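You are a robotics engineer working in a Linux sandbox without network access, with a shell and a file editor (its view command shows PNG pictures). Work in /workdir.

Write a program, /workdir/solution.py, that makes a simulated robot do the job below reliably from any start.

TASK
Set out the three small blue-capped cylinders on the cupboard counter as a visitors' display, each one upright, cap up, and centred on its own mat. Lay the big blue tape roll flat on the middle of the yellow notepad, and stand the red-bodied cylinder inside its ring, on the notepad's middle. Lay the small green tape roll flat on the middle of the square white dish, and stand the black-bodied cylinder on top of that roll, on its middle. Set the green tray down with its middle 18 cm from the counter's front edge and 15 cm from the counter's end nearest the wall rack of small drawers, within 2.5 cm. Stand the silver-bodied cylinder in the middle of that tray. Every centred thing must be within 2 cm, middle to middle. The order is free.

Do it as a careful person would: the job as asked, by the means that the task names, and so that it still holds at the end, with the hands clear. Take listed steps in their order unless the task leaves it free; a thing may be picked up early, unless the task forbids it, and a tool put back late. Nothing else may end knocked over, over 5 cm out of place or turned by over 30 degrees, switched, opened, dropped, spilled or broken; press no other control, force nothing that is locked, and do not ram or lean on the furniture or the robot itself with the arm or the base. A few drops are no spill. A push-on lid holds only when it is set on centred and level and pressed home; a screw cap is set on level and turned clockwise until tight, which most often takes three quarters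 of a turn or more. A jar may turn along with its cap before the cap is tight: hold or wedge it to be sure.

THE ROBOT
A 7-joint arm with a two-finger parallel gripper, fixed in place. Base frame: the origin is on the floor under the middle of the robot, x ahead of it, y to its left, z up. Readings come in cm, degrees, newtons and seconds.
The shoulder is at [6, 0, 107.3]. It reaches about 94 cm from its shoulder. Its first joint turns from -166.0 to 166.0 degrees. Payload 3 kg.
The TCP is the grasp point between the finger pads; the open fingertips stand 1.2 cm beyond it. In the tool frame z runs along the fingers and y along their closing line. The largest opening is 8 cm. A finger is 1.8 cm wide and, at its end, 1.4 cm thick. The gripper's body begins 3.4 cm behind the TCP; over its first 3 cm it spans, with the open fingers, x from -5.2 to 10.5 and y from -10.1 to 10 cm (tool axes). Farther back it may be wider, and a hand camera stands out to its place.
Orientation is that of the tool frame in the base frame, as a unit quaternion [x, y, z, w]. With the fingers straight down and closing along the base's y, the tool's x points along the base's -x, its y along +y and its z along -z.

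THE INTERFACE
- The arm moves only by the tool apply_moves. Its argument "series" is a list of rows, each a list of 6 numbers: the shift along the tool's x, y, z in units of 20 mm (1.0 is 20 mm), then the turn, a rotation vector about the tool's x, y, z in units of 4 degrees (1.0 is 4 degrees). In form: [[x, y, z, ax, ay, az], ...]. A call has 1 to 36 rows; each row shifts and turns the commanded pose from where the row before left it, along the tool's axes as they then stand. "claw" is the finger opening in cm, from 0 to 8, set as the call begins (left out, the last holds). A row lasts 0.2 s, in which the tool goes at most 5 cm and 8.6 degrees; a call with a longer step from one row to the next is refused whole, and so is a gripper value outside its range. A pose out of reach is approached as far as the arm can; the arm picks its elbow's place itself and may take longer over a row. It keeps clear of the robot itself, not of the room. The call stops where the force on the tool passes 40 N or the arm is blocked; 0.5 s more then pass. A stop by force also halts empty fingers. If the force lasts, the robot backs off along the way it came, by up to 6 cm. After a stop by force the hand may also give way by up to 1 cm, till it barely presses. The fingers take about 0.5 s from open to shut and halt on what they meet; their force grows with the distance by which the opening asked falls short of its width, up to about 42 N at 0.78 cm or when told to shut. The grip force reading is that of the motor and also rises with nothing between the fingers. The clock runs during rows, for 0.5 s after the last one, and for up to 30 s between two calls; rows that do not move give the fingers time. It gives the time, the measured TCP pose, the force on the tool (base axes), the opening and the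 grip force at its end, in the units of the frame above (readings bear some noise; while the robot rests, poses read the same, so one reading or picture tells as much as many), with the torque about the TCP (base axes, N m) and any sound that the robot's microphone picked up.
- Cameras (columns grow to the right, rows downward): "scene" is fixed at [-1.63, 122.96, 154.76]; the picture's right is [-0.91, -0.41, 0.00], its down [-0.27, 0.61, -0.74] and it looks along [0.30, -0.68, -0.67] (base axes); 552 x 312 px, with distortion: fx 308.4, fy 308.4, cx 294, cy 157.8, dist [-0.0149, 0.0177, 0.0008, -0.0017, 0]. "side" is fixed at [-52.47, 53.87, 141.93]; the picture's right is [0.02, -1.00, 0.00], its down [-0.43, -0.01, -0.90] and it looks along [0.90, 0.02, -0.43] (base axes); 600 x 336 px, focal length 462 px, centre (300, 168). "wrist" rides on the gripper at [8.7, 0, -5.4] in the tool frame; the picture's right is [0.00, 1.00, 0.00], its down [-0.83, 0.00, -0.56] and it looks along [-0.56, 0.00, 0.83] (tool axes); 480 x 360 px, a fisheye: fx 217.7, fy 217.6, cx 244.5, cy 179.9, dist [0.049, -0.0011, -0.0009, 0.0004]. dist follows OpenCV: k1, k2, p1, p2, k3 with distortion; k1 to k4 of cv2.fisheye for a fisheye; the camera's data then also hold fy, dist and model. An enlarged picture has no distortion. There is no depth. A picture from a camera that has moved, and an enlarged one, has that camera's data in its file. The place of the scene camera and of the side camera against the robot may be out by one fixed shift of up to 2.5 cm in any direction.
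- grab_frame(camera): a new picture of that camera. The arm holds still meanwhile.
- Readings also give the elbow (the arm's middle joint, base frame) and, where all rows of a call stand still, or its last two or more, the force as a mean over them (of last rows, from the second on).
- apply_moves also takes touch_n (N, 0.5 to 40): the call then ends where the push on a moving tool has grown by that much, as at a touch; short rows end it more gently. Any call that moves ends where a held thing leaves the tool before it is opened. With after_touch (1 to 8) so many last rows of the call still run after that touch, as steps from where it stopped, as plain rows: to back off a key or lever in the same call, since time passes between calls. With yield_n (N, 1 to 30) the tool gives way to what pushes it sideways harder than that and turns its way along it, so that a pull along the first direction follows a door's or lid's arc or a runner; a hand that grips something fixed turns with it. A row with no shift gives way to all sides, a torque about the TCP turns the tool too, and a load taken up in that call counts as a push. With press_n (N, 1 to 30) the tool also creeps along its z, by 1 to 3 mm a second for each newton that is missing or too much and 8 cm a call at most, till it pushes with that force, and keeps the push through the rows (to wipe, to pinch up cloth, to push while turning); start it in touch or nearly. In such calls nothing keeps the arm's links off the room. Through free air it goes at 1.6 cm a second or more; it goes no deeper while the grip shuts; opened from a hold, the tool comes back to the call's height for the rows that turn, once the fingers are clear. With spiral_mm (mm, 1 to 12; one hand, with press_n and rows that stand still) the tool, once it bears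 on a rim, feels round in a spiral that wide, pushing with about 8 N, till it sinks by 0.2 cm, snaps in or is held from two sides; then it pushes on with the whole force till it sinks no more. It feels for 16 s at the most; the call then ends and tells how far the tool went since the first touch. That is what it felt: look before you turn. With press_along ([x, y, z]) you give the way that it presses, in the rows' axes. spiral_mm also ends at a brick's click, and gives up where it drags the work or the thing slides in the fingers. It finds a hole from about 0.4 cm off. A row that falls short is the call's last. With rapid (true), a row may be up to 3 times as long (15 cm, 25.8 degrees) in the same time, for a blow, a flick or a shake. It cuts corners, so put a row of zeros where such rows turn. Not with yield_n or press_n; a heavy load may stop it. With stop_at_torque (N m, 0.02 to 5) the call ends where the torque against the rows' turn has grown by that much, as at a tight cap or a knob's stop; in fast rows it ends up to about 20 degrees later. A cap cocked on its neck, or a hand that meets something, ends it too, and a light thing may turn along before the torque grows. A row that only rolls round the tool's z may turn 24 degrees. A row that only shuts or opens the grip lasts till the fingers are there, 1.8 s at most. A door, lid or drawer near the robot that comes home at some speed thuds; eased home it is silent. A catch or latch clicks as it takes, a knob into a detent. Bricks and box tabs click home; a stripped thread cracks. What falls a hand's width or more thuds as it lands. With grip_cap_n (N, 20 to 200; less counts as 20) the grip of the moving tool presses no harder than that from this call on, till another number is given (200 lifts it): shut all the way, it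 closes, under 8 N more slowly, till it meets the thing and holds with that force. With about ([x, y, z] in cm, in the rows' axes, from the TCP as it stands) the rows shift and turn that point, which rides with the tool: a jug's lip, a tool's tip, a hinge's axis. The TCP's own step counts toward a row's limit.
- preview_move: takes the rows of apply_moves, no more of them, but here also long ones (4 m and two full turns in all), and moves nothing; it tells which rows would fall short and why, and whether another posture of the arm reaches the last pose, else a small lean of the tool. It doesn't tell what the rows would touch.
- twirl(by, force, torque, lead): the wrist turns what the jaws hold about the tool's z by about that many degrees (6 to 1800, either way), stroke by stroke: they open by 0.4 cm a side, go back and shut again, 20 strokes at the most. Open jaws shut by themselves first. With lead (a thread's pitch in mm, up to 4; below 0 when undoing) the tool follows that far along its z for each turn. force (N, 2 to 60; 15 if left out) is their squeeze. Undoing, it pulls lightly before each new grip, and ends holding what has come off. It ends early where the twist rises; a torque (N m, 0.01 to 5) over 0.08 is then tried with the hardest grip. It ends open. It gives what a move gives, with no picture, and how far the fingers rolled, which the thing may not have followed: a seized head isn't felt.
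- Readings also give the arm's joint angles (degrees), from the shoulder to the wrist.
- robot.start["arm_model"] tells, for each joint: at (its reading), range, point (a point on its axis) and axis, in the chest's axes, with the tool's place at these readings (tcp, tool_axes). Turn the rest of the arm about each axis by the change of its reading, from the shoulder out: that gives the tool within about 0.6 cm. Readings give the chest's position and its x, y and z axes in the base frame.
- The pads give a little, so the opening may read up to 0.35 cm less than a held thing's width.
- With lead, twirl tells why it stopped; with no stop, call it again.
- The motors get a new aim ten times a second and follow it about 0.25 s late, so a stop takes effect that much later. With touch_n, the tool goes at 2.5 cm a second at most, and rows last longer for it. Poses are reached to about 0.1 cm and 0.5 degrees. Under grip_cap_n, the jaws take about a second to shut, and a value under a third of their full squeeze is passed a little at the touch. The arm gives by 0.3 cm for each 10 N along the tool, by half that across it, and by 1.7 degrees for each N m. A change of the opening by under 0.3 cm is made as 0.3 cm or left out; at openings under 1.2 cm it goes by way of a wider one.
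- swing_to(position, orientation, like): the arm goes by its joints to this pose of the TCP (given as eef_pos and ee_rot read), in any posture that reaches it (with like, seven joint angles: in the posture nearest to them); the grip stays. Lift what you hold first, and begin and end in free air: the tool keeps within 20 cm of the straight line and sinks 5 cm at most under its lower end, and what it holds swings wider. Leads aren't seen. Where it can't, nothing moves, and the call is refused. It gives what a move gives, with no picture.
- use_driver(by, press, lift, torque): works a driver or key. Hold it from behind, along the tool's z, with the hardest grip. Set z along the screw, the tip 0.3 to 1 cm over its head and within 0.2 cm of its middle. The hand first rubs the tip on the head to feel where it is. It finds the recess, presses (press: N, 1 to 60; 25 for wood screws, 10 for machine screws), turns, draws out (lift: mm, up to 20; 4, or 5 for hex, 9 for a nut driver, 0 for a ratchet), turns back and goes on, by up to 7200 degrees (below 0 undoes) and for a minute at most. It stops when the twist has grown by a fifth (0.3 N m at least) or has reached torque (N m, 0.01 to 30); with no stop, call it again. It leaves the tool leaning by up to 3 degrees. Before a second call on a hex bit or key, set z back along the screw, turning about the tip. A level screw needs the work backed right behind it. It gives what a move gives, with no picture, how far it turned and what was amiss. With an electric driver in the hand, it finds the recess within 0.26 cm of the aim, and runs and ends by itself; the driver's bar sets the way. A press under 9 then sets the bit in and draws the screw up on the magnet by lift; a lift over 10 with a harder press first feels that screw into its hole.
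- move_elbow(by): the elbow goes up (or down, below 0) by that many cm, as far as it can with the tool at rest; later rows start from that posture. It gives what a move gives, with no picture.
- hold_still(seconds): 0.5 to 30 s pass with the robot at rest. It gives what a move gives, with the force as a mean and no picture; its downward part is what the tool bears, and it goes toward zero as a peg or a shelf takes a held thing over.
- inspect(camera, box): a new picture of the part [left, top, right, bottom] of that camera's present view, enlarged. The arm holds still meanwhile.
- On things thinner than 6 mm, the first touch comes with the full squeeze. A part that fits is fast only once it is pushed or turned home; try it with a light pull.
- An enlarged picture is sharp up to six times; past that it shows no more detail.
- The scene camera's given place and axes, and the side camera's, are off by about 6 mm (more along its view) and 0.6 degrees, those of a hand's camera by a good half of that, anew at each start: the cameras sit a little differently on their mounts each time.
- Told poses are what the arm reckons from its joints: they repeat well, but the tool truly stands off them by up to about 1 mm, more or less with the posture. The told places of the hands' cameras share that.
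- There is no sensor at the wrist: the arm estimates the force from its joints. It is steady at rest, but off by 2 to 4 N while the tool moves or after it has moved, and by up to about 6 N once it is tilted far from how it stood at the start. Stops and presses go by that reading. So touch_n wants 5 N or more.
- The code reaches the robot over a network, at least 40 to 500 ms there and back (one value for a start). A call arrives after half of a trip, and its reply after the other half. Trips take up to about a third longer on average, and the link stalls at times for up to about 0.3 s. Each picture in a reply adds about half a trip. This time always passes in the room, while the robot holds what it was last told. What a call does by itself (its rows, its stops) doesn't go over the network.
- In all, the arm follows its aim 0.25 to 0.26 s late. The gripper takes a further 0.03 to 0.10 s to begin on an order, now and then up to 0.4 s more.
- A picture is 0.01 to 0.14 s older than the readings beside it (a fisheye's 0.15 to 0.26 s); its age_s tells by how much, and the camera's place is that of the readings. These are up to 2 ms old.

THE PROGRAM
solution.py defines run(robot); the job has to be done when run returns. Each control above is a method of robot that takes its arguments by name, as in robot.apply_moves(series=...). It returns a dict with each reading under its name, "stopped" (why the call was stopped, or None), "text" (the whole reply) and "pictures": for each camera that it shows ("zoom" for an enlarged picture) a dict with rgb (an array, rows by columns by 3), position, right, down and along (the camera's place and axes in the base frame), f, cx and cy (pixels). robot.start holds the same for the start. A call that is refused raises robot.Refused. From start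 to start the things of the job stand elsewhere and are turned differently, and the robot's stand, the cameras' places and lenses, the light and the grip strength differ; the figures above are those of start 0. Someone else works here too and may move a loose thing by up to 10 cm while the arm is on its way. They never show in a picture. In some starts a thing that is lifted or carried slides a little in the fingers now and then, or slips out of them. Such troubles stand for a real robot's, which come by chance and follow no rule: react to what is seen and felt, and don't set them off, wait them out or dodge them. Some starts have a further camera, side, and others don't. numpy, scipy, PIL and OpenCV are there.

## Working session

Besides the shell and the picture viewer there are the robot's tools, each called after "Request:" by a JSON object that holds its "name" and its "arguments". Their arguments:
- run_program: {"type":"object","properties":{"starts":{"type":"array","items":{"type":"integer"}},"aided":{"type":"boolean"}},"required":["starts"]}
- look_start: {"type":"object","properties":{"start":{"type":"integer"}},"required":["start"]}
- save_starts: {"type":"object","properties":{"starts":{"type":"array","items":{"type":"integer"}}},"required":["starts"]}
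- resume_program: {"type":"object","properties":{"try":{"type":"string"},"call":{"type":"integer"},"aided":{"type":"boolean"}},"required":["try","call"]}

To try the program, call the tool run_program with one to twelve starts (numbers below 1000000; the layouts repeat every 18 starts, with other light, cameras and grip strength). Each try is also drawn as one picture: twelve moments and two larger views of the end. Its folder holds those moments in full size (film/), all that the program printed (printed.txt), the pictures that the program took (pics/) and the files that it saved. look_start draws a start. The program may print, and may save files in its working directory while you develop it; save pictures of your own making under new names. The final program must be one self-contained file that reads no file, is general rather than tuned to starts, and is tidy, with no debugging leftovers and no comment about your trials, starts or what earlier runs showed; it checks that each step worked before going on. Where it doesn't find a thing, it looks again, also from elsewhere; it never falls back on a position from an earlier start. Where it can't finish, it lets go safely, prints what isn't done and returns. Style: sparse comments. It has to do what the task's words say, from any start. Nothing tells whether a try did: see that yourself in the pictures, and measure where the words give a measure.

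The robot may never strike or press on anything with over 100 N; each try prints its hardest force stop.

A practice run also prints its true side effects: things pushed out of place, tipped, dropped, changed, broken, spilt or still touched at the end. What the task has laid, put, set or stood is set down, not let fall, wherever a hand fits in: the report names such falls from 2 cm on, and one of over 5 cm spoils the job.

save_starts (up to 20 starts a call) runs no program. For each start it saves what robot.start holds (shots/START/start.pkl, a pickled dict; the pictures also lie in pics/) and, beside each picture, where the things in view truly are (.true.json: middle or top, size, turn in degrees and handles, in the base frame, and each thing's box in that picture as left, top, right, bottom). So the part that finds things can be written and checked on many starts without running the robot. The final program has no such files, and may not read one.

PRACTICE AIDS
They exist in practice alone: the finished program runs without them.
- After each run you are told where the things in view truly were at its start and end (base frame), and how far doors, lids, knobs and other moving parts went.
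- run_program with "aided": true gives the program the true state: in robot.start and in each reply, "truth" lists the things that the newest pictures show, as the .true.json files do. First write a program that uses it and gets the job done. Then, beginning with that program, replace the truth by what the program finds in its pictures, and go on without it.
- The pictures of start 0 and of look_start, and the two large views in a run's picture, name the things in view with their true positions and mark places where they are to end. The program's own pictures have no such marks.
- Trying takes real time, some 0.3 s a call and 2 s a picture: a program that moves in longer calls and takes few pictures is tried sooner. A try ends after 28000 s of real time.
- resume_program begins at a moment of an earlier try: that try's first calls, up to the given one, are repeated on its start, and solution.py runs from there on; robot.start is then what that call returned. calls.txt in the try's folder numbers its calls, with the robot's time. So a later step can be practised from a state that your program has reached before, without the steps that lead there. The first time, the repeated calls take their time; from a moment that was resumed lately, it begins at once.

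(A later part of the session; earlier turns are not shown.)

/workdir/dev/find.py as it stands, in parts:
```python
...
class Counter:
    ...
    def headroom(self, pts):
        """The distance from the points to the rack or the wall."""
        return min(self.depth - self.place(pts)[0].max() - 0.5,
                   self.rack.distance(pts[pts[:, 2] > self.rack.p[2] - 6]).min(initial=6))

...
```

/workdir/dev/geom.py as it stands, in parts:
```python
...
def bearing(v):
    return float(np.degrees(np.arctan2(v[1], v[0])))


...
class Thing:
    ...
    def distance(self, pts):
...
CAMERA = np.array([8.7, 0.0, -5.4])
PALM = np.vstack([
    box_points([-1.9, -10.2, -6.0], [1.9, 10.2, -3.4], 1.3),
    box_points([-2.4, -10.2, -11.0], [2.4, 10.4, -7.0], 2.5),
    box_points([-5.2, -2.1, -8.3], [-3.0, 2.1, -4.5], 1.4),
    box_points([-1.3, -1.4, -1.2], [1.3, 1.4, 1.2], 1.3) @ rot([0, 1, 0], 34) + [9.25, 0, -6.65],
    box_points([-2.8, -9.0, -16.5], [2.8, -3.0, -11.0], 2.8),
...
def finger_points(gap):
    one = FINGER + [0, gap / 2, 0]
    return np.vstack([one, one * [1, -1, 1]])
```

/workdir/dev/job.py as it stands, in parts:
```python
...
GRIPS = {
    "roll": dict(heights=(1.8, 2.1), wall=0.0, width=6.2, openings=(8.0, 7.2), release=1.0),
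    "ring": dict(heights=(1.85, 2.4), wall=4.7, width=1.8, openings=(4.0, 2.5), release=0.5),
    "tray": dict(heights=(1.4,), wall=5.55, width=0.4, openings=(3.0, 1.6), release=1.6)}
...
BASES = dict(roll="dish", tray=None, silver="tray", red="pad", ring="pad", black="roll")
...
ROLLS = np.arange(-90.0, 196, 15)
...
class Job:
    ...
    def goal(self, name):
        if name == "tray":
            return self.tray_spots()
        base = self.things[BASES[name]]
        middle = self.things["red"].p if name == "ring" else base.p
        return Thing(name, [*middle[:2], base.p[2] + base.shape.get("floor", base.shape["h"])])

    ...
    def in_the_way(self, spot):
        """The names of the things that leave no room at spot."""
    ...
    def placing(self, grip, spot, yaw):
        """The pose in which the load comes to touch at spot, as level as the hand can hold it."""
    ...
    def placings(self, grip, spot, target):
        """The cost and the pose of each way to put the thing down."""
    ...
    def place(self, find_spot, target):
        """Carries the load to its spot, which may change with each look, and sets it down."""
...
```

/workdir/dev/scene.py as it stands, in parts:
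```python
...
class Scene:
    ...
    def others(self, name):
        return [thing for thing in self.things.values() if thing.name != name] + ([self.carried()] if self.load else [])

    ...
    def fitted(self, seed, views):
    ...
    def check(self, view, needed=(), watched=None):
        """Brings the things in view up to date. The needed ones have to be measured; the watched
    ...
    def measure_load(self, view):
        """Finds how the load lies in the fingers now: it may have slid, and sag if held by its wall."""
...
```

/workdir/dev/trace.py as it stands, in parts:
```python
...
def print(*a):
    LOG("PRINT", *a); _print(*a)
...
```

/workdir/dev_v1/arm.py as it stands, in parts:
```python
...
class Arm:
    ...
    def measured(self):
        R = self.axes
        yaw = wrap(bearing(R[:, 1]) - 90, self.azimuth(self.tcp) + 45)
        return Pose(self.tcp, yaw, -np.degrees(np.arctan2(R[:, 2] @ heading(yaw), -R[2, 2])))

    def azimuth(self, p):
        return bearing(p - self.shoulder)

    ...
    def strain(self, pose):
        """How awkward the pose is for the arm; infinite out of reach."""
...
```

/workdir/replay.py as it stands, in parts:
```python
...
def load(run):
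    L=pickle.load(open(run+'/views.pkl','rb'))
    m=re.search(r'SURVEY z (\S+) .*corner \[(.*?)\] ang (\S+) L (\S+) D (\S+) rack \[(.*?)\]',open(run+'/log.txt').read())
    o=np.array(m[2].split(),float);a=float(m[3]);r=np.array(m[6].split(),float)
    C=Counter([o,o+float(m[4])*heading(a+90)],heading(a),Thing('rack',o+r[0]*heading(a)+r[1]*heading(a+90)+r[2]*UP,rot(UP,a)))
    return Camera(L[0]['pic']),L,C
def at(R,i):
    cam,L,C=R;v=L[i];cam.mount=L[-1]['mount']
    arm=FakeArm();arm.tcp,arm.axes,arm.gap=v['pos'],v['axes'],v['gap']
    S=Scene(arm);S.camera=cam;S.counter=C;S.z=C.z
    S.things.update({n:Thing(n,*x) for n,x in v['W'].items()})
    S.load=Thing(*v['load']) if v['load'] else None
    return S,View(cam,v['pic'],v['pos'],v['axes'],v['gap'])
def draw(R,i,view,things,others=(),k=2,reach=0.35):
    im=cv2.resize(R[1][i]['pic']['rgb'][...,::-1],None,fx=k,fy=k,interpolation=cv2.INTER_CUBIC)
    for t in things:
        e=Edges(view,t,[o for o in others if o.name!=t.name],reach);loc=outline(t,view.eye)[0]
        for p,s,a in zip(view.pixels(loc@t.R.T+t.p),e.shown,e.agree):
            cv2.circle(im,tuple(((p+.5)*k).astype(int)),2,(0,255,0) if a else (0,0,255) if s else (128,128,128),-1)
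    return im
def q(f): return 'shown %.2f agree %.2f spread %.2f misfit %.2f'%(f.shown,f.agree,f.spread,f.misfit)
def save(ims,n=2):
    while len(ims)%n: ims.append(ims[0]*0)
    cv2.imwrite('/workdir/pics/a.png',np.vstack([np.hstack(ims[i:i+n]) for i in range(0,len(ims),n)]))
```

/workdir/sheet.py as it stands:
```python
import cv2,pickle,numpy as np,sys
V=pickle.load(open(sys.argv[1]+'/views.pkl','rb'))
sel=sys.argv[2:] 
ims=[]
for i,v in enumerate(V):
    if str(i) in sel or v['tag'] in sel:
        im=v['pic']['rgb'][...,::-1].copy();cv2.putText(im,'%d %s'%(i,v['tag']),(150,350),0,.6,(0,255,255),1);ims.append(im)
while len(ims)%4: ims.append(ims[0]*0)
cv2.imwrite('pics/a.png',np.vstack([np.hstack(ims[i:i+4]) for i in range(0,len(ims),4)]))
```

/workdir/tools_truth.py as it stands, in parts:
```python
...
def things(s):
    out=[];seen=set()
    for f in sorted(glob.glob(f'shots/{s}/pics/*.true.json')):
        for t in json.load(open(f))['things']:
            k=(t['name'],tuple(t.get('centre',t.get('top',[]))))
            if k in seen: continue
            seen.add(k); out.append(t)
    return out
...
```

```bash
cd /workdir; cat > seg.py <<'E'
import sys,re
run,a,b=sys.argv[1],int(sys.argv[2]),int(sys.argv[3]);moves=len(sys.argv)>4
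look=-1
for l in open(run+'/log.txt'):
    m=re.match(r'  look (\d+)',l)
    if m: look=int(m[1])
    if a<=look<=b and (moves or not l.startswith('       ')):
        l=re.sub(r' F \[.*?\]','',l); print(re.sub(r' +',' ',l.rstrip())[:190])
E
python seg.py runs/012_start106 69 74; echo; python seg.py runs/012_start107 18 20 m; echo;  python seg.py runs/012_start107 56 59; python sheet.py runs/012_start106 70 71 72 73
```

```text
 look 69 t 365.2
 fit roll [ 9.66 51.29 0.3 ] -> [ 9.12 51.29 0.3 ] shown 0.44 agree 0.93 spread 0.07 misfit 0.75
 search silver False
 look 70 t 372.8
 load True red [-1.34 0. 2.2 ] axis [ 0.55 -0. -0.84]
 fit roll [ 9.66 51.29 0.3 ] -> [ 9.15 51.13 0.3 ] shown 0.59 agree 0.86 spread 0.04 misfit 1.56
 search silver False
 look 71 t 376.3
 load True red [-1.31 0. 2.22] axis [ 0.54 -0. -0.84]
 fit black [19.54 52.89 -0. ] -> [19.92 52.54 0. ] shown 1.00 agree 1.00 spread 0.05 misfit 0.29
 search silver False
 look 72 t 382.5
 load True red [-1.34 0.02 2.26] axis [ 0.53 -0. -0.85]
 look 73 t 387.4
 load True red [-1.32 0.07 2.17] axis [ 0.54 -0. -0.84]
 fit pad [46.49 40.83 0. ] -> [45.96 41.74 0. ] shown 0.50 agree 0.25 spread 0.05 misfit 0.51
 LOSE pad
 fit pad [45.8 41.53 0. ] -> [45.96 41.74 0. ] shown 0.50 agree 0.25 spread 0.05 misfit 0.51
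 fit pad [41.61 46.44 0. ] -> [41.57 46.05 0. ] shown 0.54 agree 0.25 spread 0.04 misfit 0.15
 fit pad [41.6 41.54 0. ] -> [45.3 41.78 0. ] shown 0.51 agree 0.25 spread 0.47 misfit 1.16
 search pad False
 fit black [19.54 52.89 -0. ] -> [18.88 53.62 0. ] shown 1.00 agree 1.00 spread 0.05 misfit 0.20
 search silver False
PRINT Trying again: the notepad is no longer where it was.
 look 74 t 391.9
 load True red [-1.28 0.03 2.21] axis [ 0.54 -0. -0.84]
 search pad False
 search silver False

 look 18 t 108.8
 apply 9 {'touch_n': 8} [ 7.56 53.96 2.4 ] yaw 248 tilt -0 gap 8.0 J [ 62 10 20 131 -6 40 -161]
 apply 4 {'claw': 0.0} [ 7.57 53.95 2.39] yaw 248 tilt -0 gap 6.08 J [ 62 10 20 131 -6 40 -161]
 apply 7 {} [ 7.47 54. 6.47] yaw 248 tilt -0 gap 6.08 J [ 61 5 22 130 -3 45 -163]
 look 19 t 116.2
 load True roll [ 0.28 -0.03 1.77] axis [-0.11 0.04 -0.99]
PRINT Trying again: there is no room to set the green tape roll down.
 apply 36 {} [12.27 80.72 6.26] yaw 54 tilt -7 gap 6.08 J [101 41 -4 76 -2 58 45]
 apply 1 {} [12.27 80.72 6.23] yaw 54 tilt -7 gap 6.08 J [101 41 -4 76 -2 58 45]
 look 20 t 126.0
 load True roll [ 0.34 -0.05 1.73] axis [-0.12 0.05 -0.99]
 apply 9 {} [ 8.13 79.99 6.31] yaw 54 tilt -7 gap 6.08 J [103 34 -4 87 -3 54 48]

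 look 56 t 363.6
 look 57 t 366.4
 look 58 t 374.1
 load True red [-1.11 0.03 2.37] axis [ 0.43 0. -0.9 ]
PRINT Trying again: there is no room to set the red cylinder down.
 look 59 t 377.9
 load True red [-0.79 0.04 2.32] axis [ 0.38 0. -0.93]
```

View /workdir/pics/a.png

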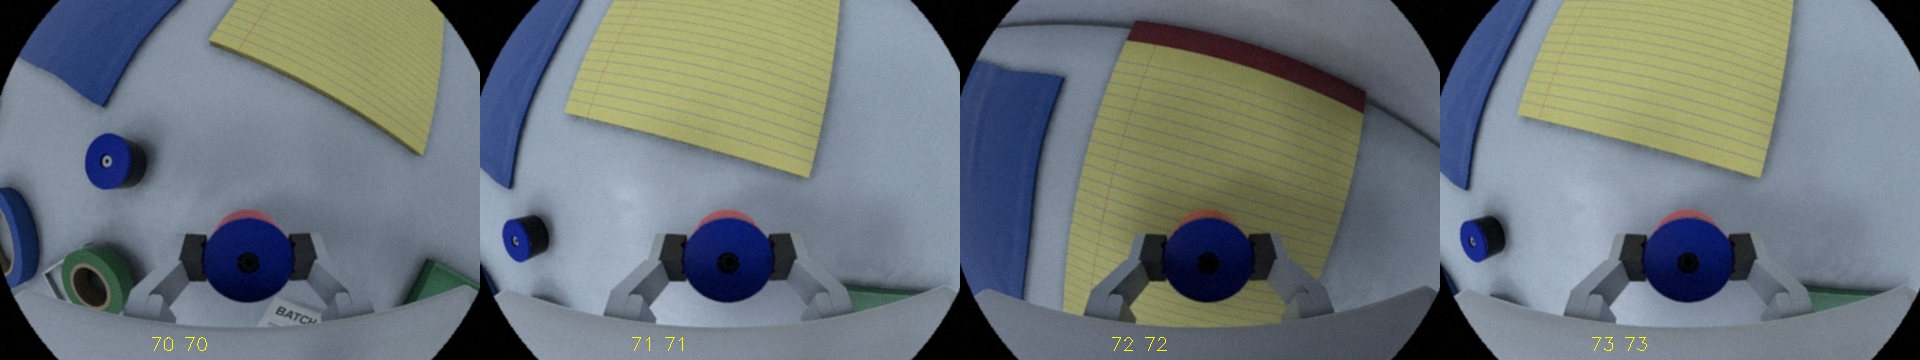

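```bash
cd /workdir; python - <<'E'
from replay import *
R=load('runs/012_start106');C=R[2];ims=[]
for i in (70,71,72,73):
    S,v=at(R,i);S.measure_load(v)
    t=S.things['pad'];f=S.fitted(t,[v]);print(i,np.round(C.place(t.p),2),round(t.yaw,1),np.round(C.place(f.p),2),round(f.yaw,1),q(f))
    ims.append(draw(R,i,v,[f],S.others('pad')))
print([ (t['centre'],np.round(C.place(np.array(t['centre'])),2),t['yaw']) for t in R[1][73]['truth'] if t['name']=='notepad'])
save(ims[1:]+ims[:1])
E
python seg.py runs/012_start106 70 73 m | grep -v search
```

```text
70 [46.49 40.87] -0.0 [46.54 40.84] -0.0 shown 0.41 agree 1.00 spread 0.07 misfit 0.14
71 [46.49 40.87] -0.0 [46.74 40.53] -0.2 shown 0.50 agree 1.00 spread 0.04 misfit 0.08
72 [46.74 40.53] -0.2 [46.47 40.86] -0.0 shown 0.61 agree 1.00 spread 0.04 misfit 0.13
73 [46.46 40.86] -0.0 [45.93 41.77] 0.6 shown 0.50 agree 0.25 spread 0.05 misfit 0.52
[([75.0, 20.0, 89.9], array([46.52, 40.85]), -90.0)]
 look 70 t 372.8
 load True red [-1.34 0. 2.2 ] axis [ 0.55 -0. -0.84]
 fit roll [ 9.66 51.29 0.3 ] -> [ 9.15 51.13 0.3 ] shown 0.59 agree 0.86 spread 0.04 misfit 1.56
 apply 10 {} [26.67 34.99 6.96] yaw 196 tilt 33 gap 3.92 J [ 35 -2 -25 153 -29 -5 -156]
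 look 71 t 376.3
 load True red [-1.31 0. 2.22] axis [ 0.54 -0. -0.84]
 fit black [19.54 52.89 -0. ] -> [19.92 52.54 0. ] shown 1.00 agree 1.00 spread 0.05 misfit 0.29
 apply 24 {} [46.57 40.7 6.98] yaw 197 tilt 33 gap 3.92 J [ 23 26 -7 111 13 10 -190]
 look 72 t 382.5
 load True red [-1.34 0.02 2.26] axis [ 0.53 -0. -0.85]
 apply 17 {} [26.25 35.56 7.2 ] yaw 197 tilt 32 gap 3.92 J [ 26 -3 -10 154 -2 -4 -178]
 look 73 t 387.4
 load True red [-1.32 0.07 2.17] axis [ 0.54 -0. -0.84]
 fit pad [46.49 40.83 0. ] -> [45.96 41.74 0. ] shown 0.50 agree 0.25 spread 0.05 misfit 0.51
 LOSE pad
 fit pad [45.8 41.53 0. ] -> [45.96 41.74 0. ] shown 0.50 agree 0.25 spread 0.05 misfit 0.51
 fit pad [41.61 46.44 0. ] -> [41.57 46.05 0. ] shown 0.54 agree 0.25 spread 0.04 misfit 0.15
 fit pad [41.6 41.54 0. ] -> [45.3 41.78 0. ] shown 0.51 agree 0.25 spread 0.47 misfit 1.16
 fit black [19.54 52.89 -0. ] -> [18.88 53.62 0. ] shown 1.00 agree 1.00 spread 0.05 misfit 0.20
PRINT Trying again: the notepad is no longer where it was.
 apply 13 {} [11.98 32.91 6.86] yaw 199 tilt 32 gap 3.92 J [ 22 -26 -20 174 -65 -1 -134]
```

View /workdir/pics/a.png

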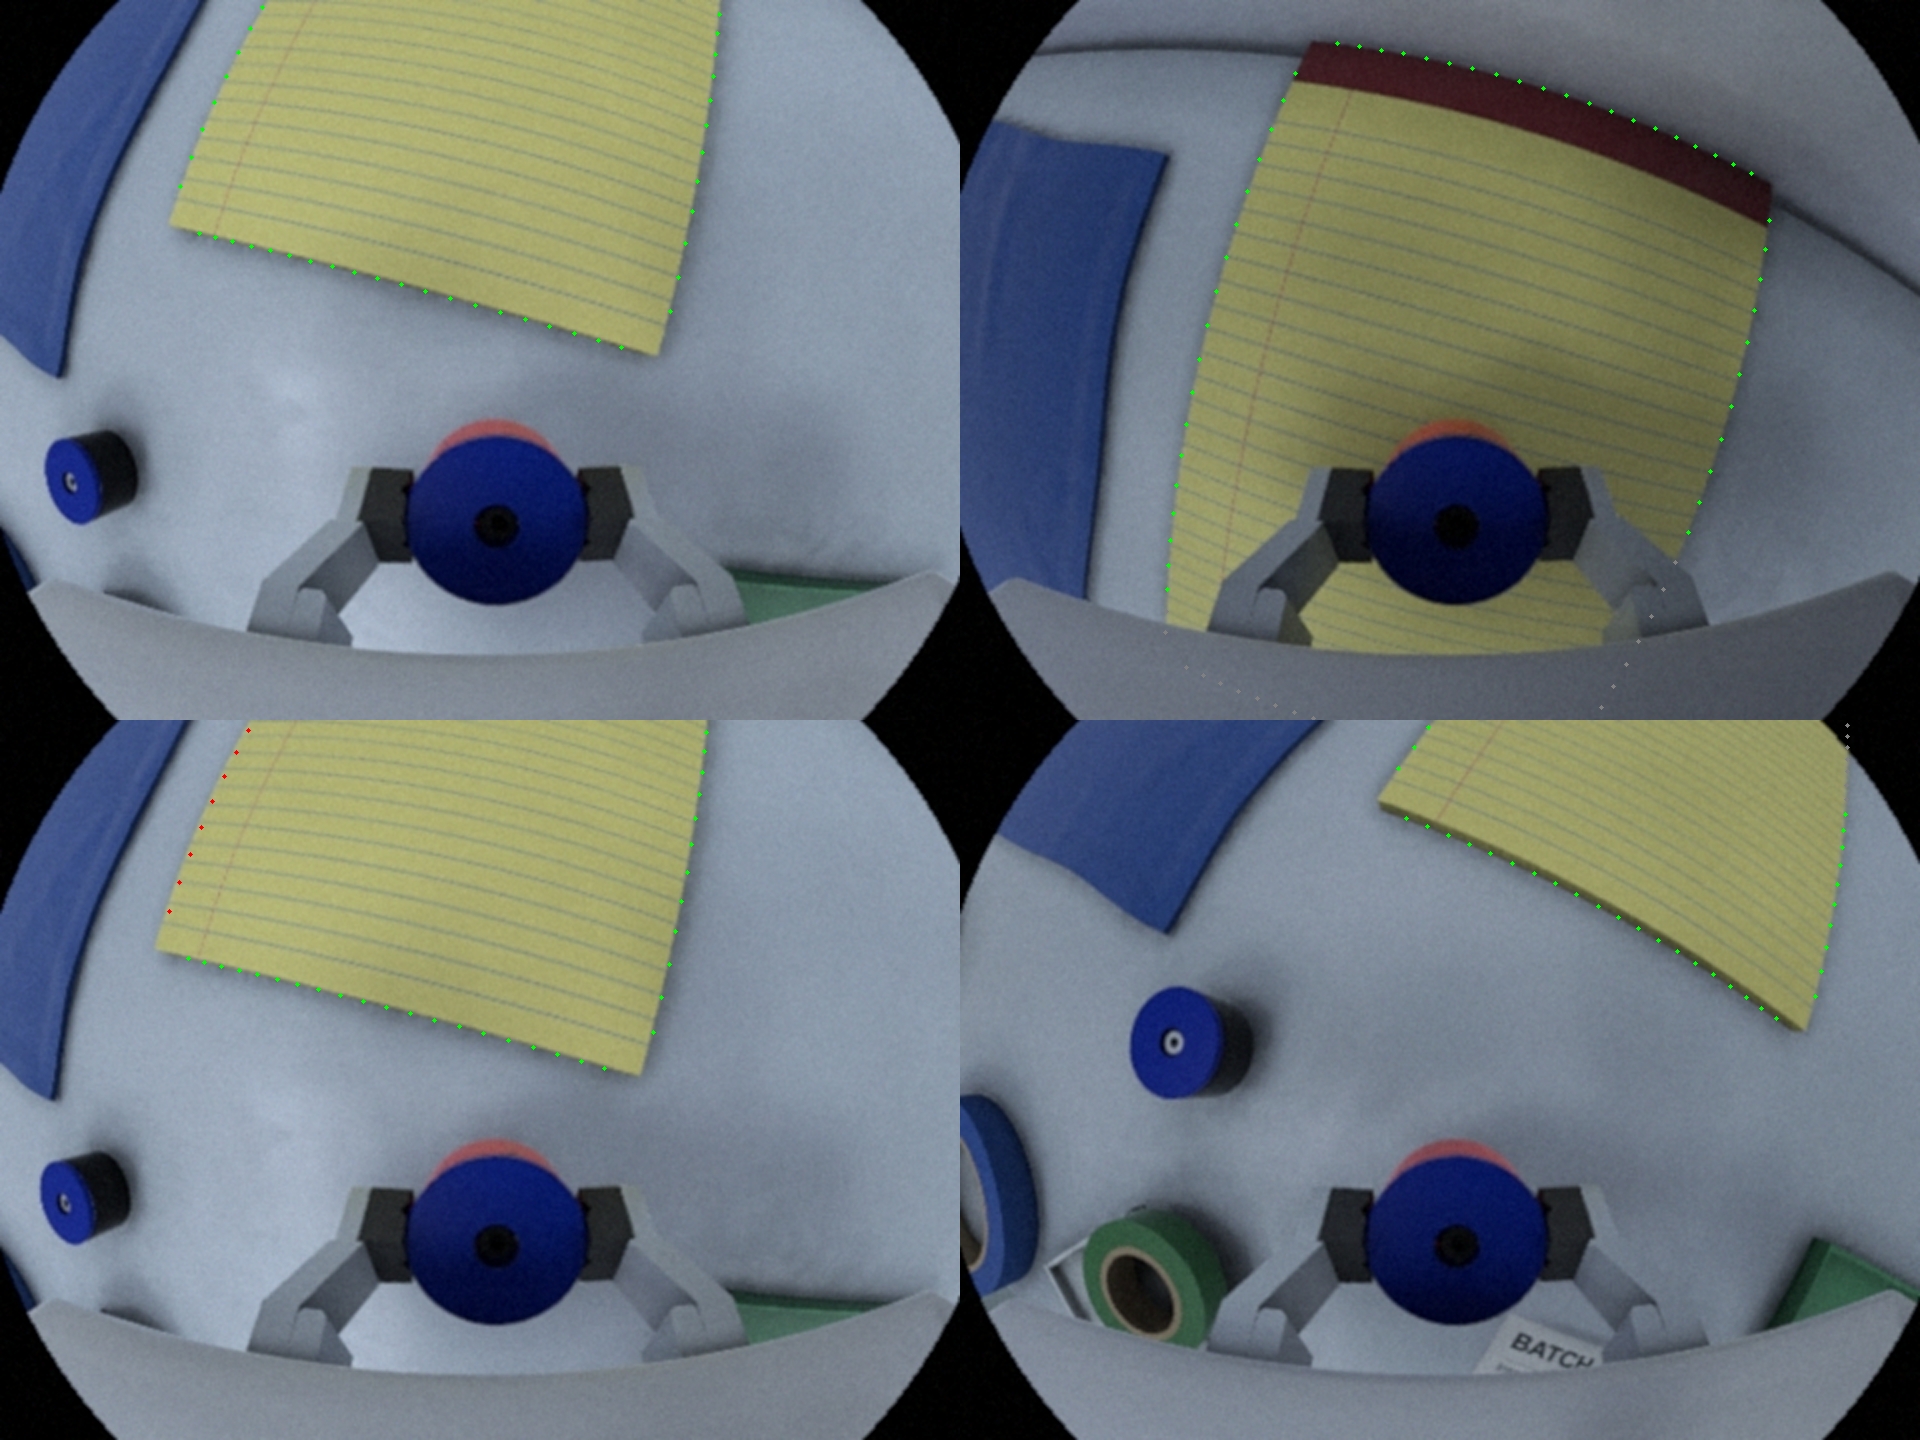

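```bash
cd /workdir; python - <<'E'
from replay import *
for run in sorted(glob.glob('runs/01[012]*')):
    L=pickle.load(open(run+'/views.pkl','rb'))
    d=[np.array(v['pic']['position'])-v['pos']-v['axes']@CAMERA for v in L]
    n=np.linalg.norm(d,axis=1)
    print(run,'median %.3f'%np.median(n),[(i,round(float(x),2)) for i,x in enumerate(n) if x>0.12])
print({k:v for k,v in L[20]['pic'].items() if k!='rgb'})
E
grep -n grab runs/012_start107/calls.txt | head -2; ls runs/012_start107
```

```text
runs/010_start18 median 0.296 [(0, 0.31), (1, 0.32), (2, 0.3), (3, 0.3), (4, 0.29), (5, 0.3), (6, 0.29), (7, 0.28), (8, 0.29), (9, 0.27), (10, 0.28), (11, 0.29), (12, 0.29), (13, 0.3), (14, 0.28), (15, 0.27), (16, 0.31), (17, 0.26), (18, 0.27), (19, 0.28), (20, 0.27), (21, 0.28), (22, 0.29), (23, 0.3), (24, 0.31), (25, 0.27), (26, 0.3), (27, 0.31), (28, 0.32), (29, 0.31), (30, 0.3), (31, 0.3), (32, 0.32), (33, 0.31), (34, 0.27), (35, 0.31), (36, 0.3), (37, 0.33), (38, 0.28), (39, 0.28), (40, 0.28), (41, 0.31), (42, 0.32), (43, 0.3), (44, 0.29), (45, 0.27), (46, 0.26), (47, 0.32)]
runs/011_start100 median 0.334 [(0, 0.31), (1, 0.31), (2, 0.31), (3, 0.28), (4, 0.3), (5, 0.31), (6, 0.33), (7, 0.34), (8, 0.31), (9, 0.33), (10, 0.36), (11, 0.32), (12, 0.33), (13, 0.32), (14, 0.34), (15, 0.34), (16, 0.36), (17, 0.33), (18, 0.33), (19, 0.35), (20, 0.34), (21, 0.3), (22, 0.35), (23, 0.32), (24, 0.35), (25, 0.33), (26, 0.35), (27, 0.31), (28, 0.35), (29, 0.33), (30, 0.34), (31, 0.35), (32, 0.35), (33, 0.33), (34, 0.35), (35, 0.36), (36, 0.34), (37, 0.37), (38, 0.34), (39, 0.28), (40, 0.3), (41, 0.34), (42, 0.33), (43, 0.31), (44, 0.36), (45, 0.36), (46, 0.36), (47, 0.29)]
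runs/011_start101 median 0.251 [(0, 0.3), (1, 0.23), (2, 0.28), (3, 0.27), (4, 0.27), (5, 0.23), (6, 0.2), (7, 0.24), (8, 0.29), (9, 0.26), (10, 0.28), (11, 0.24), (12, 0.24), (13, 0.24), (14, 0.23), (15, 0.24), (16, 0.25), (17, 0.26), (18, 0.27), (19, 0.24), (20, 0.27), (21, 0.27), (22, 0.24), (23, 0.26), (24, 0.25), (25, 0.24), (26, 0.25), (27, 0.25), (28, 0.24), (29, 0.25), (30, 0.24), (31, 0.24), (32, 0.24), (33, 0.24), (34, 0.23), (35, 0.26), (36, 0.22), (37, 0.26), (38, 0.22), (39, 0.21), (40, 0.27), (41, 0.25), (42, 0.29), (43, 0.28), (44, 0.26), (45, 0.25), (46, 0.29), (47, 0.27), (48, 0.25), (49, 0.23), (50, 0.24)]
runs/011_start102 median 0.258 [(0, 0.2), (1, 0.19), (2, 0.23), (3, 0.22), (4, 0.2), (5, 0.28), (6, 0.25), (7, 0.28), (8, 0.28), (9, 0.27), (10, 0.25), (11, 0.25), (12, 0.26), (13, 0.25), (14, 0.28), (15, 0.24), (16, 0.27), (17, 0.26), (18, 0.25), (19, 0.25), (20, 0.26), (21, 0.24), (22, 0.23), (23, 0.31), (24, 0.27), (25, 0.27), (26, 0.27), (27, 0.25), (28, 0.23), (29, 0.27), (30, 0.28), (31, 0.24), (32, 0.27), (33, 0.28), (34, 0.27), (35, 0.27), (36, 0.27), (37, 0.25), (38, 0.26), (39, 0.26), (40, 0.31), (41, 0.24), (42, 0.25), (43, 0.22), (44, 0.25), (45, 0.22), (46, 0.26), (47, 0.31), (48, 0.24), (49, 0.26)]
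runs/011_start103 median 0.287 [(0, 0.26), (1, 0.25), (2, 0.26), (3, 0.24), (4, 0.23), (5, 0.31), (6, 0.28), (7, 0.3), (8, 0.27), (9, 0.3), (10, 0.29), (11, 0.27), (12, 0.28), (13, 0.28), (14, 0.28), (15, 0.28), (16, 0.27), (17, 0.29), (18, 0.31), (19, 0.33), (20, 0.28), (21, 0.26), (22, 0.28), (23, 0.29), (24, 0.26), (25, 0.27), (26, 0.31), (27, 0.3), (28, 0.29), (29, 0.29), (30, 0.24), (31, 0.3), (32, 0.27), (33, 0.28), (34, 0.29), (35, 0.3), (36, 0.32), (37, 0.29), (38, 0.3), (39, 0.28), (40, 0.3), (41, 0.25), (42, 0.3), (43, 0.33), (44, 0.3), (45, 0.3), (46, 0.32), (47, 0.28), (48, 0.31), (49, 0.3), (50, 0.31), (51, 0.29), (52, 0.3), (53, 0.28), (54, 0.3), (55, 0.24)]
runs/011_start104 median 0.291 [(0, 0.31), (1, 0.32), (2, 0.29), (3, 0.26), (4, 0.3), (5, 0.33), (6, 0.35), (7, 0.32), (8, 0.29), (9, 0.29), (10, 0.29), (11, 0.27), (12, 0.28), (13, 0.29), (14, 0.27), (15, 0.29), (16, 0.27), (17, 0.28), (18, 0.27), (19, 0.27), (20, 0.26), (21, 0.28), (22, 0.26), (23, 0.28), (24, 0.29), (25, 0.28), (26, 0.21), (27, 0.29), (28, 0.3), (29, 0.29), (30, 0.31), (31, 0.31), (32, 0.3), (33, 0.31), (34, 0.33), (35, 0.33), (36, 0.3), (37, 0.35), (38, 0.3), (39, 0.34), (40, 0.33), (41, 0.26), (42, 0.29), (43, 0.31), (44, 0.27), (45, 0.29), (46, 0.27), (47, 0.34), (48, 0.3), (49, 0.3), (50, 0.29)]
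runs/011_start105 median 0.296 [(0, 0.29), (1, 0.32), (2, 0.3), (3, 0.24), (4, 0.26), (5, 0.3), (6, 0.35), (7, 0.27), (8, 0.32), (9, 0.29), (10, 0.28), (11, 0.28), (12, 0.26), (13, 0.3), (14, 0.32), (15, 0.27), (16, 0.27), (17, 0.29), (18, 0.29), (19, 0.29), (20, 0.27), (21, 0.27), (22, 0.24), (23, 0.27), (24, 0.29), (25, 0.28), (26, 0.3), (27, 0.29), (28, 0.27), (29, 0.25), (30, 0.29), (31, 0.3), (32, 0.27), (33, 0.31), (34, 0.26), (35, 0.31), (36, 0.32), (37, 0.3), (38, 0.3), (39, 0.28), (40, 0.27), (41, 0.3), (42, 0.3), (43, 0.31), (44, 0.31), (45, 0.32), (46, 0.29), (47, 0.3), (48, 0.31), (49, 0.3), (50, 0.32), (51, 0.34), (52, 0.32), (53, 0.33), (54, 0.31), (55, 0.33), (56, 0.3), (57, 0.34), (58, 0.32), (59, 0.35), (60, 0.29), (61, 0.31), (62, 0.31), (63, 0.32)]
runs/012_start106 median 0.285 [(0, 0.28), (1, 0.27), (2, 0.28), (3, 0.23), (4, 0.26), (5, 0.33), (6, 0.33), (7, 0.31), (8, 0.27), (9, 0.28), (10, 0.27), (11, 0.24), (12, 0.27), (13, 0.29), (14, 0.25), (15, 0.28), (16, 0.24), (17, 0.27), (18, 0.25), (19, 0.25), (20, 0.3), (21, 0.26), (22, 0.25), (23, 0.27), (24, 0.29), (25, 0.28), (26, 0.27), (27, 0.26), (28, 0.3), (29, 0.27), (30, 0.28), (31, 0.27), (32, 0.28), (33, 0.33), (34, 0.28), (35, 0.27), (36, 0.35), (37, 0.28), (38, 0.3), (39, 0.27), (40, 0.27), (41, 0.29), (42, 0.28), (43, 0.32), (44, 0.34), (45, 0.35), (46, 0.33), (47, 0.33), (48, 0.23), (49, 0.29), (50, 0.3), (51, 0.29), (52, 0.28), (53, 0.29), (54, 0.27), (55, 0.34), (56, 0.34), (57, 0.32), (58, 0.28), (59, 0.25), (60, 0.31), (61, 0.3), (62, 0.28), (63, 0.26), (64, 0.22), (65, 0.34), (66, 0.32), (67, 0.24), (68, 0.31), (69, 0.32), (70, 0.33), (71, 0.45), (72, 0.31), (73, 0.78), (74, 0.33), (75, 0.3), (76, 0.31), (77, 0.32), (78, 0.32), (79, 0.32), (80, 0.31), (81, 0.33)]
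runs/012_start107 median 0.304 [(0, 0.33), (1, 0.29), (2, 0.3), (3, 0.32), (4, 0.31), (5, 0.31), (6, 0.24), (7, 0.28), (8, 0.31), (9, 0.33), (10, 0.35), (11, 0.3), (12, 0.33), (13, 0.33), (14, 0.29), (15, 0.33), (16, 0.32), (17, 0.27), (18, 0.27), (19, 0.24), (20, 0.32), (21, 0.33), (22, 0.3), (23, 0.28), (24, 0.3), (25, 0.32), (26, 0.33), (27, 0.33), (28, 0.3), (29, 0.33), (30, 0.3), (31, 0.31), (32, 0.34), (33, 0.32), (34, 0.29), (35, 0.31), (36, 0.31), (37, 0.3), (38, 0.32), (39, 0.3), (40, 0.32), (41, 0.31), (42, 0.31), (43, 0.33), (44, 0.31), (45, 0.29), (46, 0.28), (47, 0.31), (48, 0.26), (49, 0.28), (50, 0.26), (51, 0.29), (52, 0.31), (53, 0.32), (54, 0.32), (55, 0.31), (56, 0.3), (57, 0.3), (58, 0.31), (59, 0.28), (60, 0.29), (61, 0.29), (62, 0.27), (63, 0.28), (64, 0.28), (65, 0.26), (66, 0.3), (67, 0.3), (68, 0.28), (69, 0.31), (70, 0.29), (71, 0.31), (72, 0.3), (73, 0.31), (74, 0.31), (75, 0.29), (76, 0.3), (77, 0.31), (78, 0.3), (79, 0.33), (80, 0.3), (81, 0.28), (82, 0.29), (83, 0.3), (84, 0.28), (85, 0.29), (86, 0.26), (87, 0.32), (88, 0.27), (89, 0.28), (90, 0.3), (91, 0.29), (92, 0.34), (93, 0.29), (94, 0.26), (95, 0.3), (96, 0.25), (97, 0.28), (98, 0.26), (99, 0.31), (100, 0.32), (101, 0.3), (102, 0.33), (103, 0.31), (104, 0.34), (105, 0.3), (106, 0.33), (107, 0.34), (108, 0.31), (109, 0.35), (110, 0.33), (111, 0.29), (112, 0.33), (113, 0.3), (114, 0.3), (115, 0.32), (116, 0.32), (117, 0.3), (118, 0.34), (119, 0.31), (120, 0.3), (121, 0.29), (122, 0.29), (123, 0.32), (124, 0.32), (125, 0.31), (126, 0.27), (127, 0.31), (128, 0.33), (129, 0.28), (130, 0.29), (131, 0.32), (132, 0.33), (133, 0.3), (134, 0.3), (135, 0.32), (136, 0.34), (137, 0.32), (138, 0.31), (139, 0.32), (140, 0.32), (141, 0.28), (142, 0.3), (143, 0.27), (144, 0.28), (145, 0.24), (146, 0.25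)]
{'position': array([-8.28, 67.4 , 99.98]), 'right': array([-0.81,  0.59, -0.01]), 'down': array([0.44, 0.62, 0.65]), 'along': array([ 0.39,  0.53, -0.76]), 'f': 217.7, 'cx': 244.5, 'cy': 179.9, 'fy': 217.6, 'dist': array([ 0.05, -0.  , -0.  ,  0.  ]), 'model': 'fisheye', 'age_s': 0.2}
2:2 4.4 s grab_frame
4:4 8.7 s grab_frame
calls.txt
film
film.png
log.txt
pics
printed.txt
solution.py
views.pkl
```

```bash
cd /workdir; cat >> replay.py <<'E'
def job_at(run,R,i):
    S,v=at(R,i)
    s=int(run.split('start')[-1])%18
    class Fake: Refused=KeyError
    r=Fake();r.start=pickle.load(open(f'/workdir/shots/{s}/start.pkl','rb'))
    job=Job(r);job.arm.state=dict(r.start,eef_pos=v.tcp,ee_rot=Rotation.from_matrix(v.axes).as_quat(),finger_gap=v.gap)
    job.arm.pose=job.arm.measured();S.arm=job.arm;job.scene=S;job.things=S.things;S.askew=set(R[1][i].get('askew',()))
    job.tray_yaw=bearing(R[2].along)
    return job,S,v
E
python - <<'E'
from replay import *
run='runs/012_start107';R=load(run);C=R[2]
for i,n in ((19,'roll'),(58,'red')):
    job,S,v=job_at(run,R,i);S.measure_load(v);S.check(v)
    print({k:np.round(C.place(t.p),1).tolist() for k,t in S.things.items()})
    spot=job.goal(n);W=job.placings(S.load,spot,BASES[n]);print(n,len(W),[round(c,1) for c,p in W],job.in_the_way(spot))
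    for yaw in job.arm.azimuth(spot.p)+ROLLS[::2]:
        p=job.placing(S.load,spot,yaw);pts=np.vstack([PALM,finger_points(GRIPS[n]['width']+GRIPS[n]['release'])])@p.R.T+p.p
        print('  yaw %.0f tilt %.0f strain %.1f low %.2f head %.1f'%(yaw,p.tilt,job.arm.strain(p),pts[:,2].min()-S.z,C.headroom(pts)),{k:round(t.distance(pts).min(),2) for k,t in S.things.items() if t.distance(pts).min()<1})
E
```

```text
{'tray': [38.0, 18.9], 'ring': [13.5, 66.9], 'red': [19.7, 41.9], 'silver': [8.6, 42.9], 'pad': [46.6, 41.0], 'black': [19.5, 52.9], 'dish': [6.4, 53.3]}
roll 0 [] []
  yaw -7 tilt -6 strain 0.6 low 0.92 head 6.0 {'dish': np.float64(-0.05)}
  yaw 23 tilt -6 strain 0.2 low 0.92 head 6.0 {'dish': np.float64(-0.03)}
  yaw 53 tilt -6 strain 0.1 low 0.92 head 6.0 {'dish': np.float64(-0.08)}
  yaw 83 tilt -6 strain 0.0 low 0.92 head 6.0 {'dish': np.float64(-0.05)}
  yaw 113 tilt -6 strain 0.1 low 0.92 head 6.0 {'dish': np.float64(-0.03)}
  yaw 143 tilt -6 strain 0.2 low 0.92 head 6.0 {'dish': np.float64(-0.08)}
  yaw 173 tilt -6 strain 0.3 low 0.92 head 6.0 {'dish': np.float64(-0.05)}
  yaw 203 tilt -6 strain 0.2 low 0.92 head 6.0 {'dish': np.float64(-0.03)}
  yaw 233 tilt -6 strain 0.1 low 0.92 head 6.0 {'dish': np.float64(-0.08)}
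  yaw 263 tilt -6 strain 0.2 low 0.92 head 6.0 {'dish': np.float64(-0.05)}
{'ring': [13.5, 66.9], 'pad': [46.6, 41.0], 'black': [19.5, 52.9], 'dish': [7.5, 52.3], 'roll': [8.0, 80.1], 'tray': [18.0, 14.6], 'silver': [38.0, 17.0]}
red 5 [np.float64(inf), np.float64(inf), np.float64(inf), np.float64(inf), np.float64(inf)] []
  yaw -32 tilt 25 strain inf low 1.95 head -3.7 {}
  yaw -2 tilt 25 strain inf low 1.95 head -3.7 {}
  yaw 28 tilt 25 strain inf low 1.95 head -3.7 {}
  yaw 58 tilt 25 strain inf low 1.95 head -3.7 {}
  yaw 88 tilt 25 strain inf low 1.95 head -1.3 {}
  yaw 118 tilt 25 strain inf low 1.95 head 0.2 {}
  yaw 148 tilt 25 strain inf low 1.95 head 0.4 {}
  yaw 178 tilt 25 strain inf low 1.95 head 0.9 {}
  yaw 208 tilt 25 strain 1.8 low 1.95 head 1.8 {}
  yaw 238 tilt 25 strain 0.7 low 1.95 head 1.9 {}
```

```bash
cd /workdir; python - <<'E'
from replay import *
run='runs/012_start107';R=load(run);C=R[2];ims=[]
for i in (47,141,145,146):
    S,v=at(R,i)
    if S.load: S.measure_load(v)
    t=S.things.get('tray')
    if not t: t=last
    last=t
    f=S.fitted(t,[v]);print(i,np.round(C.place(t.p),2),round(t.yaw,1),np.round(C.place(f.p),2),round(f.yaw,1),q(f),[ (np.round(C.place(np.array(t['centre'])),2),t['yaw']) for t in R[1][i]['truth'] if t['name']=='finished goods tray'])
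    ims.append(draw(R,i,v,[f],S.others('tray'),k=1.5 and 2)[::1])
ims=[cv2.resize(i,None,fx=.7,fy=.7) for i in ims]
save(ims)
E
```

```text
Traceback (most recent call last):
  File "<stdin>", line 9, in <module>
KeyError: 'centre'
```

View /workdir/pics/a.png

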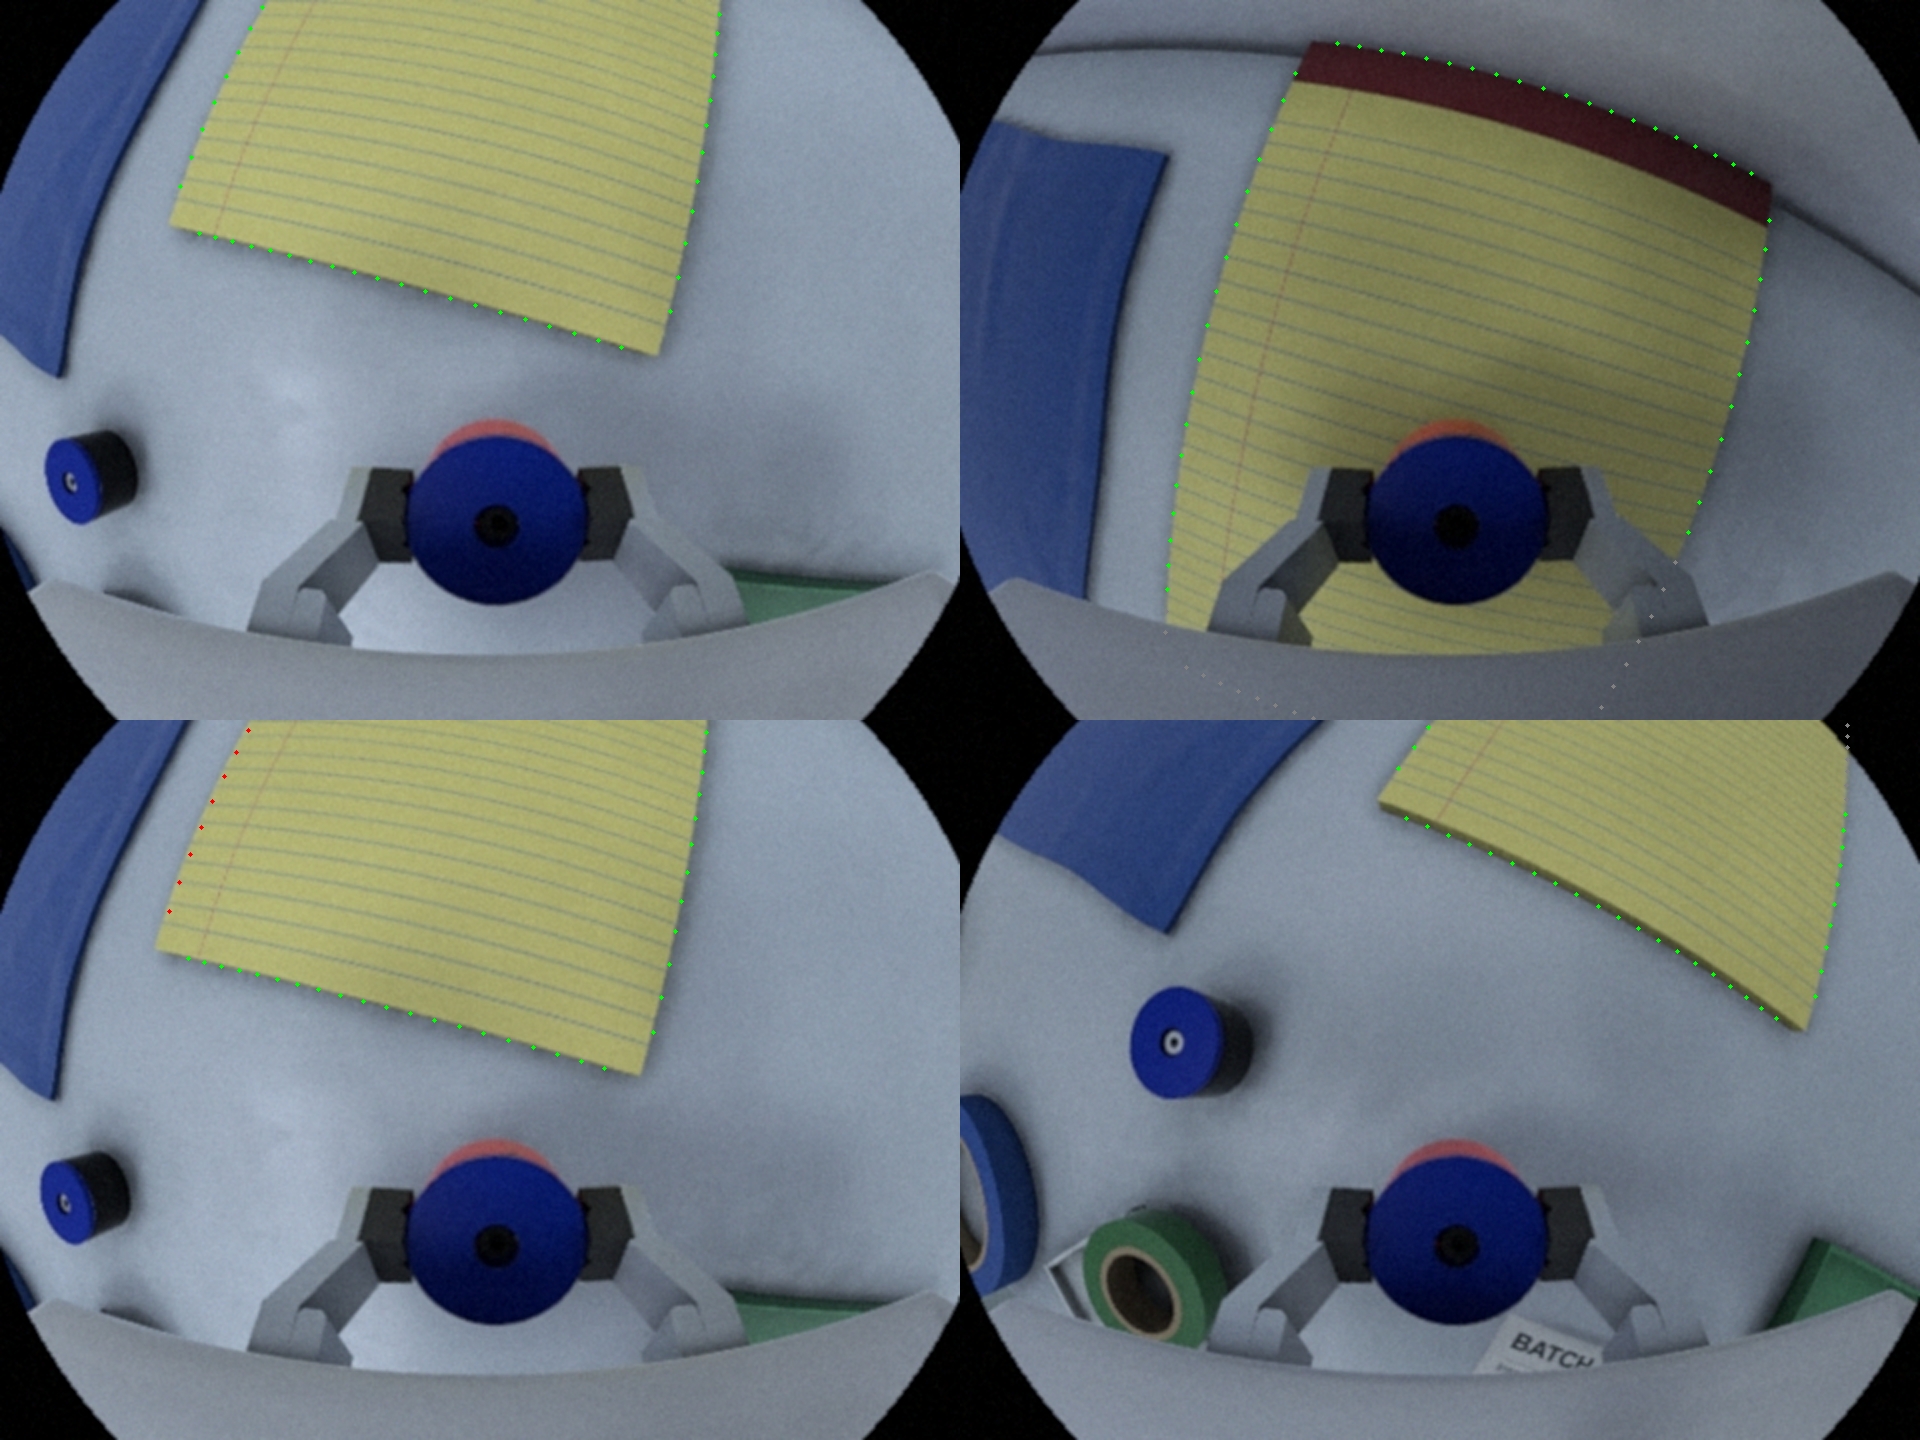

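```bash
cd /workdir; python - <<'E'
from replay import *
run='runs/012_start107';R=load(run);C=R[2];ims=[]
for i in (47,141,145):
    S,v=at(R,i)
    if S.load: S.measure_load(v)
    t=S.things.get('tray')
    f=S.fitted(t,[v]);print(i,np.round(C.place(t.p),2),round(t.yaw,1),np.round(C.place(f.p),2),round(f.yaw,1),q(f))
    ims.append(cv2.resize(draw(R,i,v,[f],S.others('tray')),None,fx=.6,fy=.6,interpolation=cv2.INTER_AREA))
save(ims,3)
E
```

```text
47 [17.89 14.14] 135.2 [17.91 14.17] 135.1 shown 0.60 agree 0.25 spread 0.04 misfit 1.13
141 [17.8 14.2] 135.1 [17.85 14.19] 135.0 shown 0.76 agree 0.75 spread 0.04 misfit 0.65
145 [17.85 14.19] 135.0 [17.98 14.12] 135.5 shown 0.86 agree 0.60 spread 0.04 misfit 0.95
```

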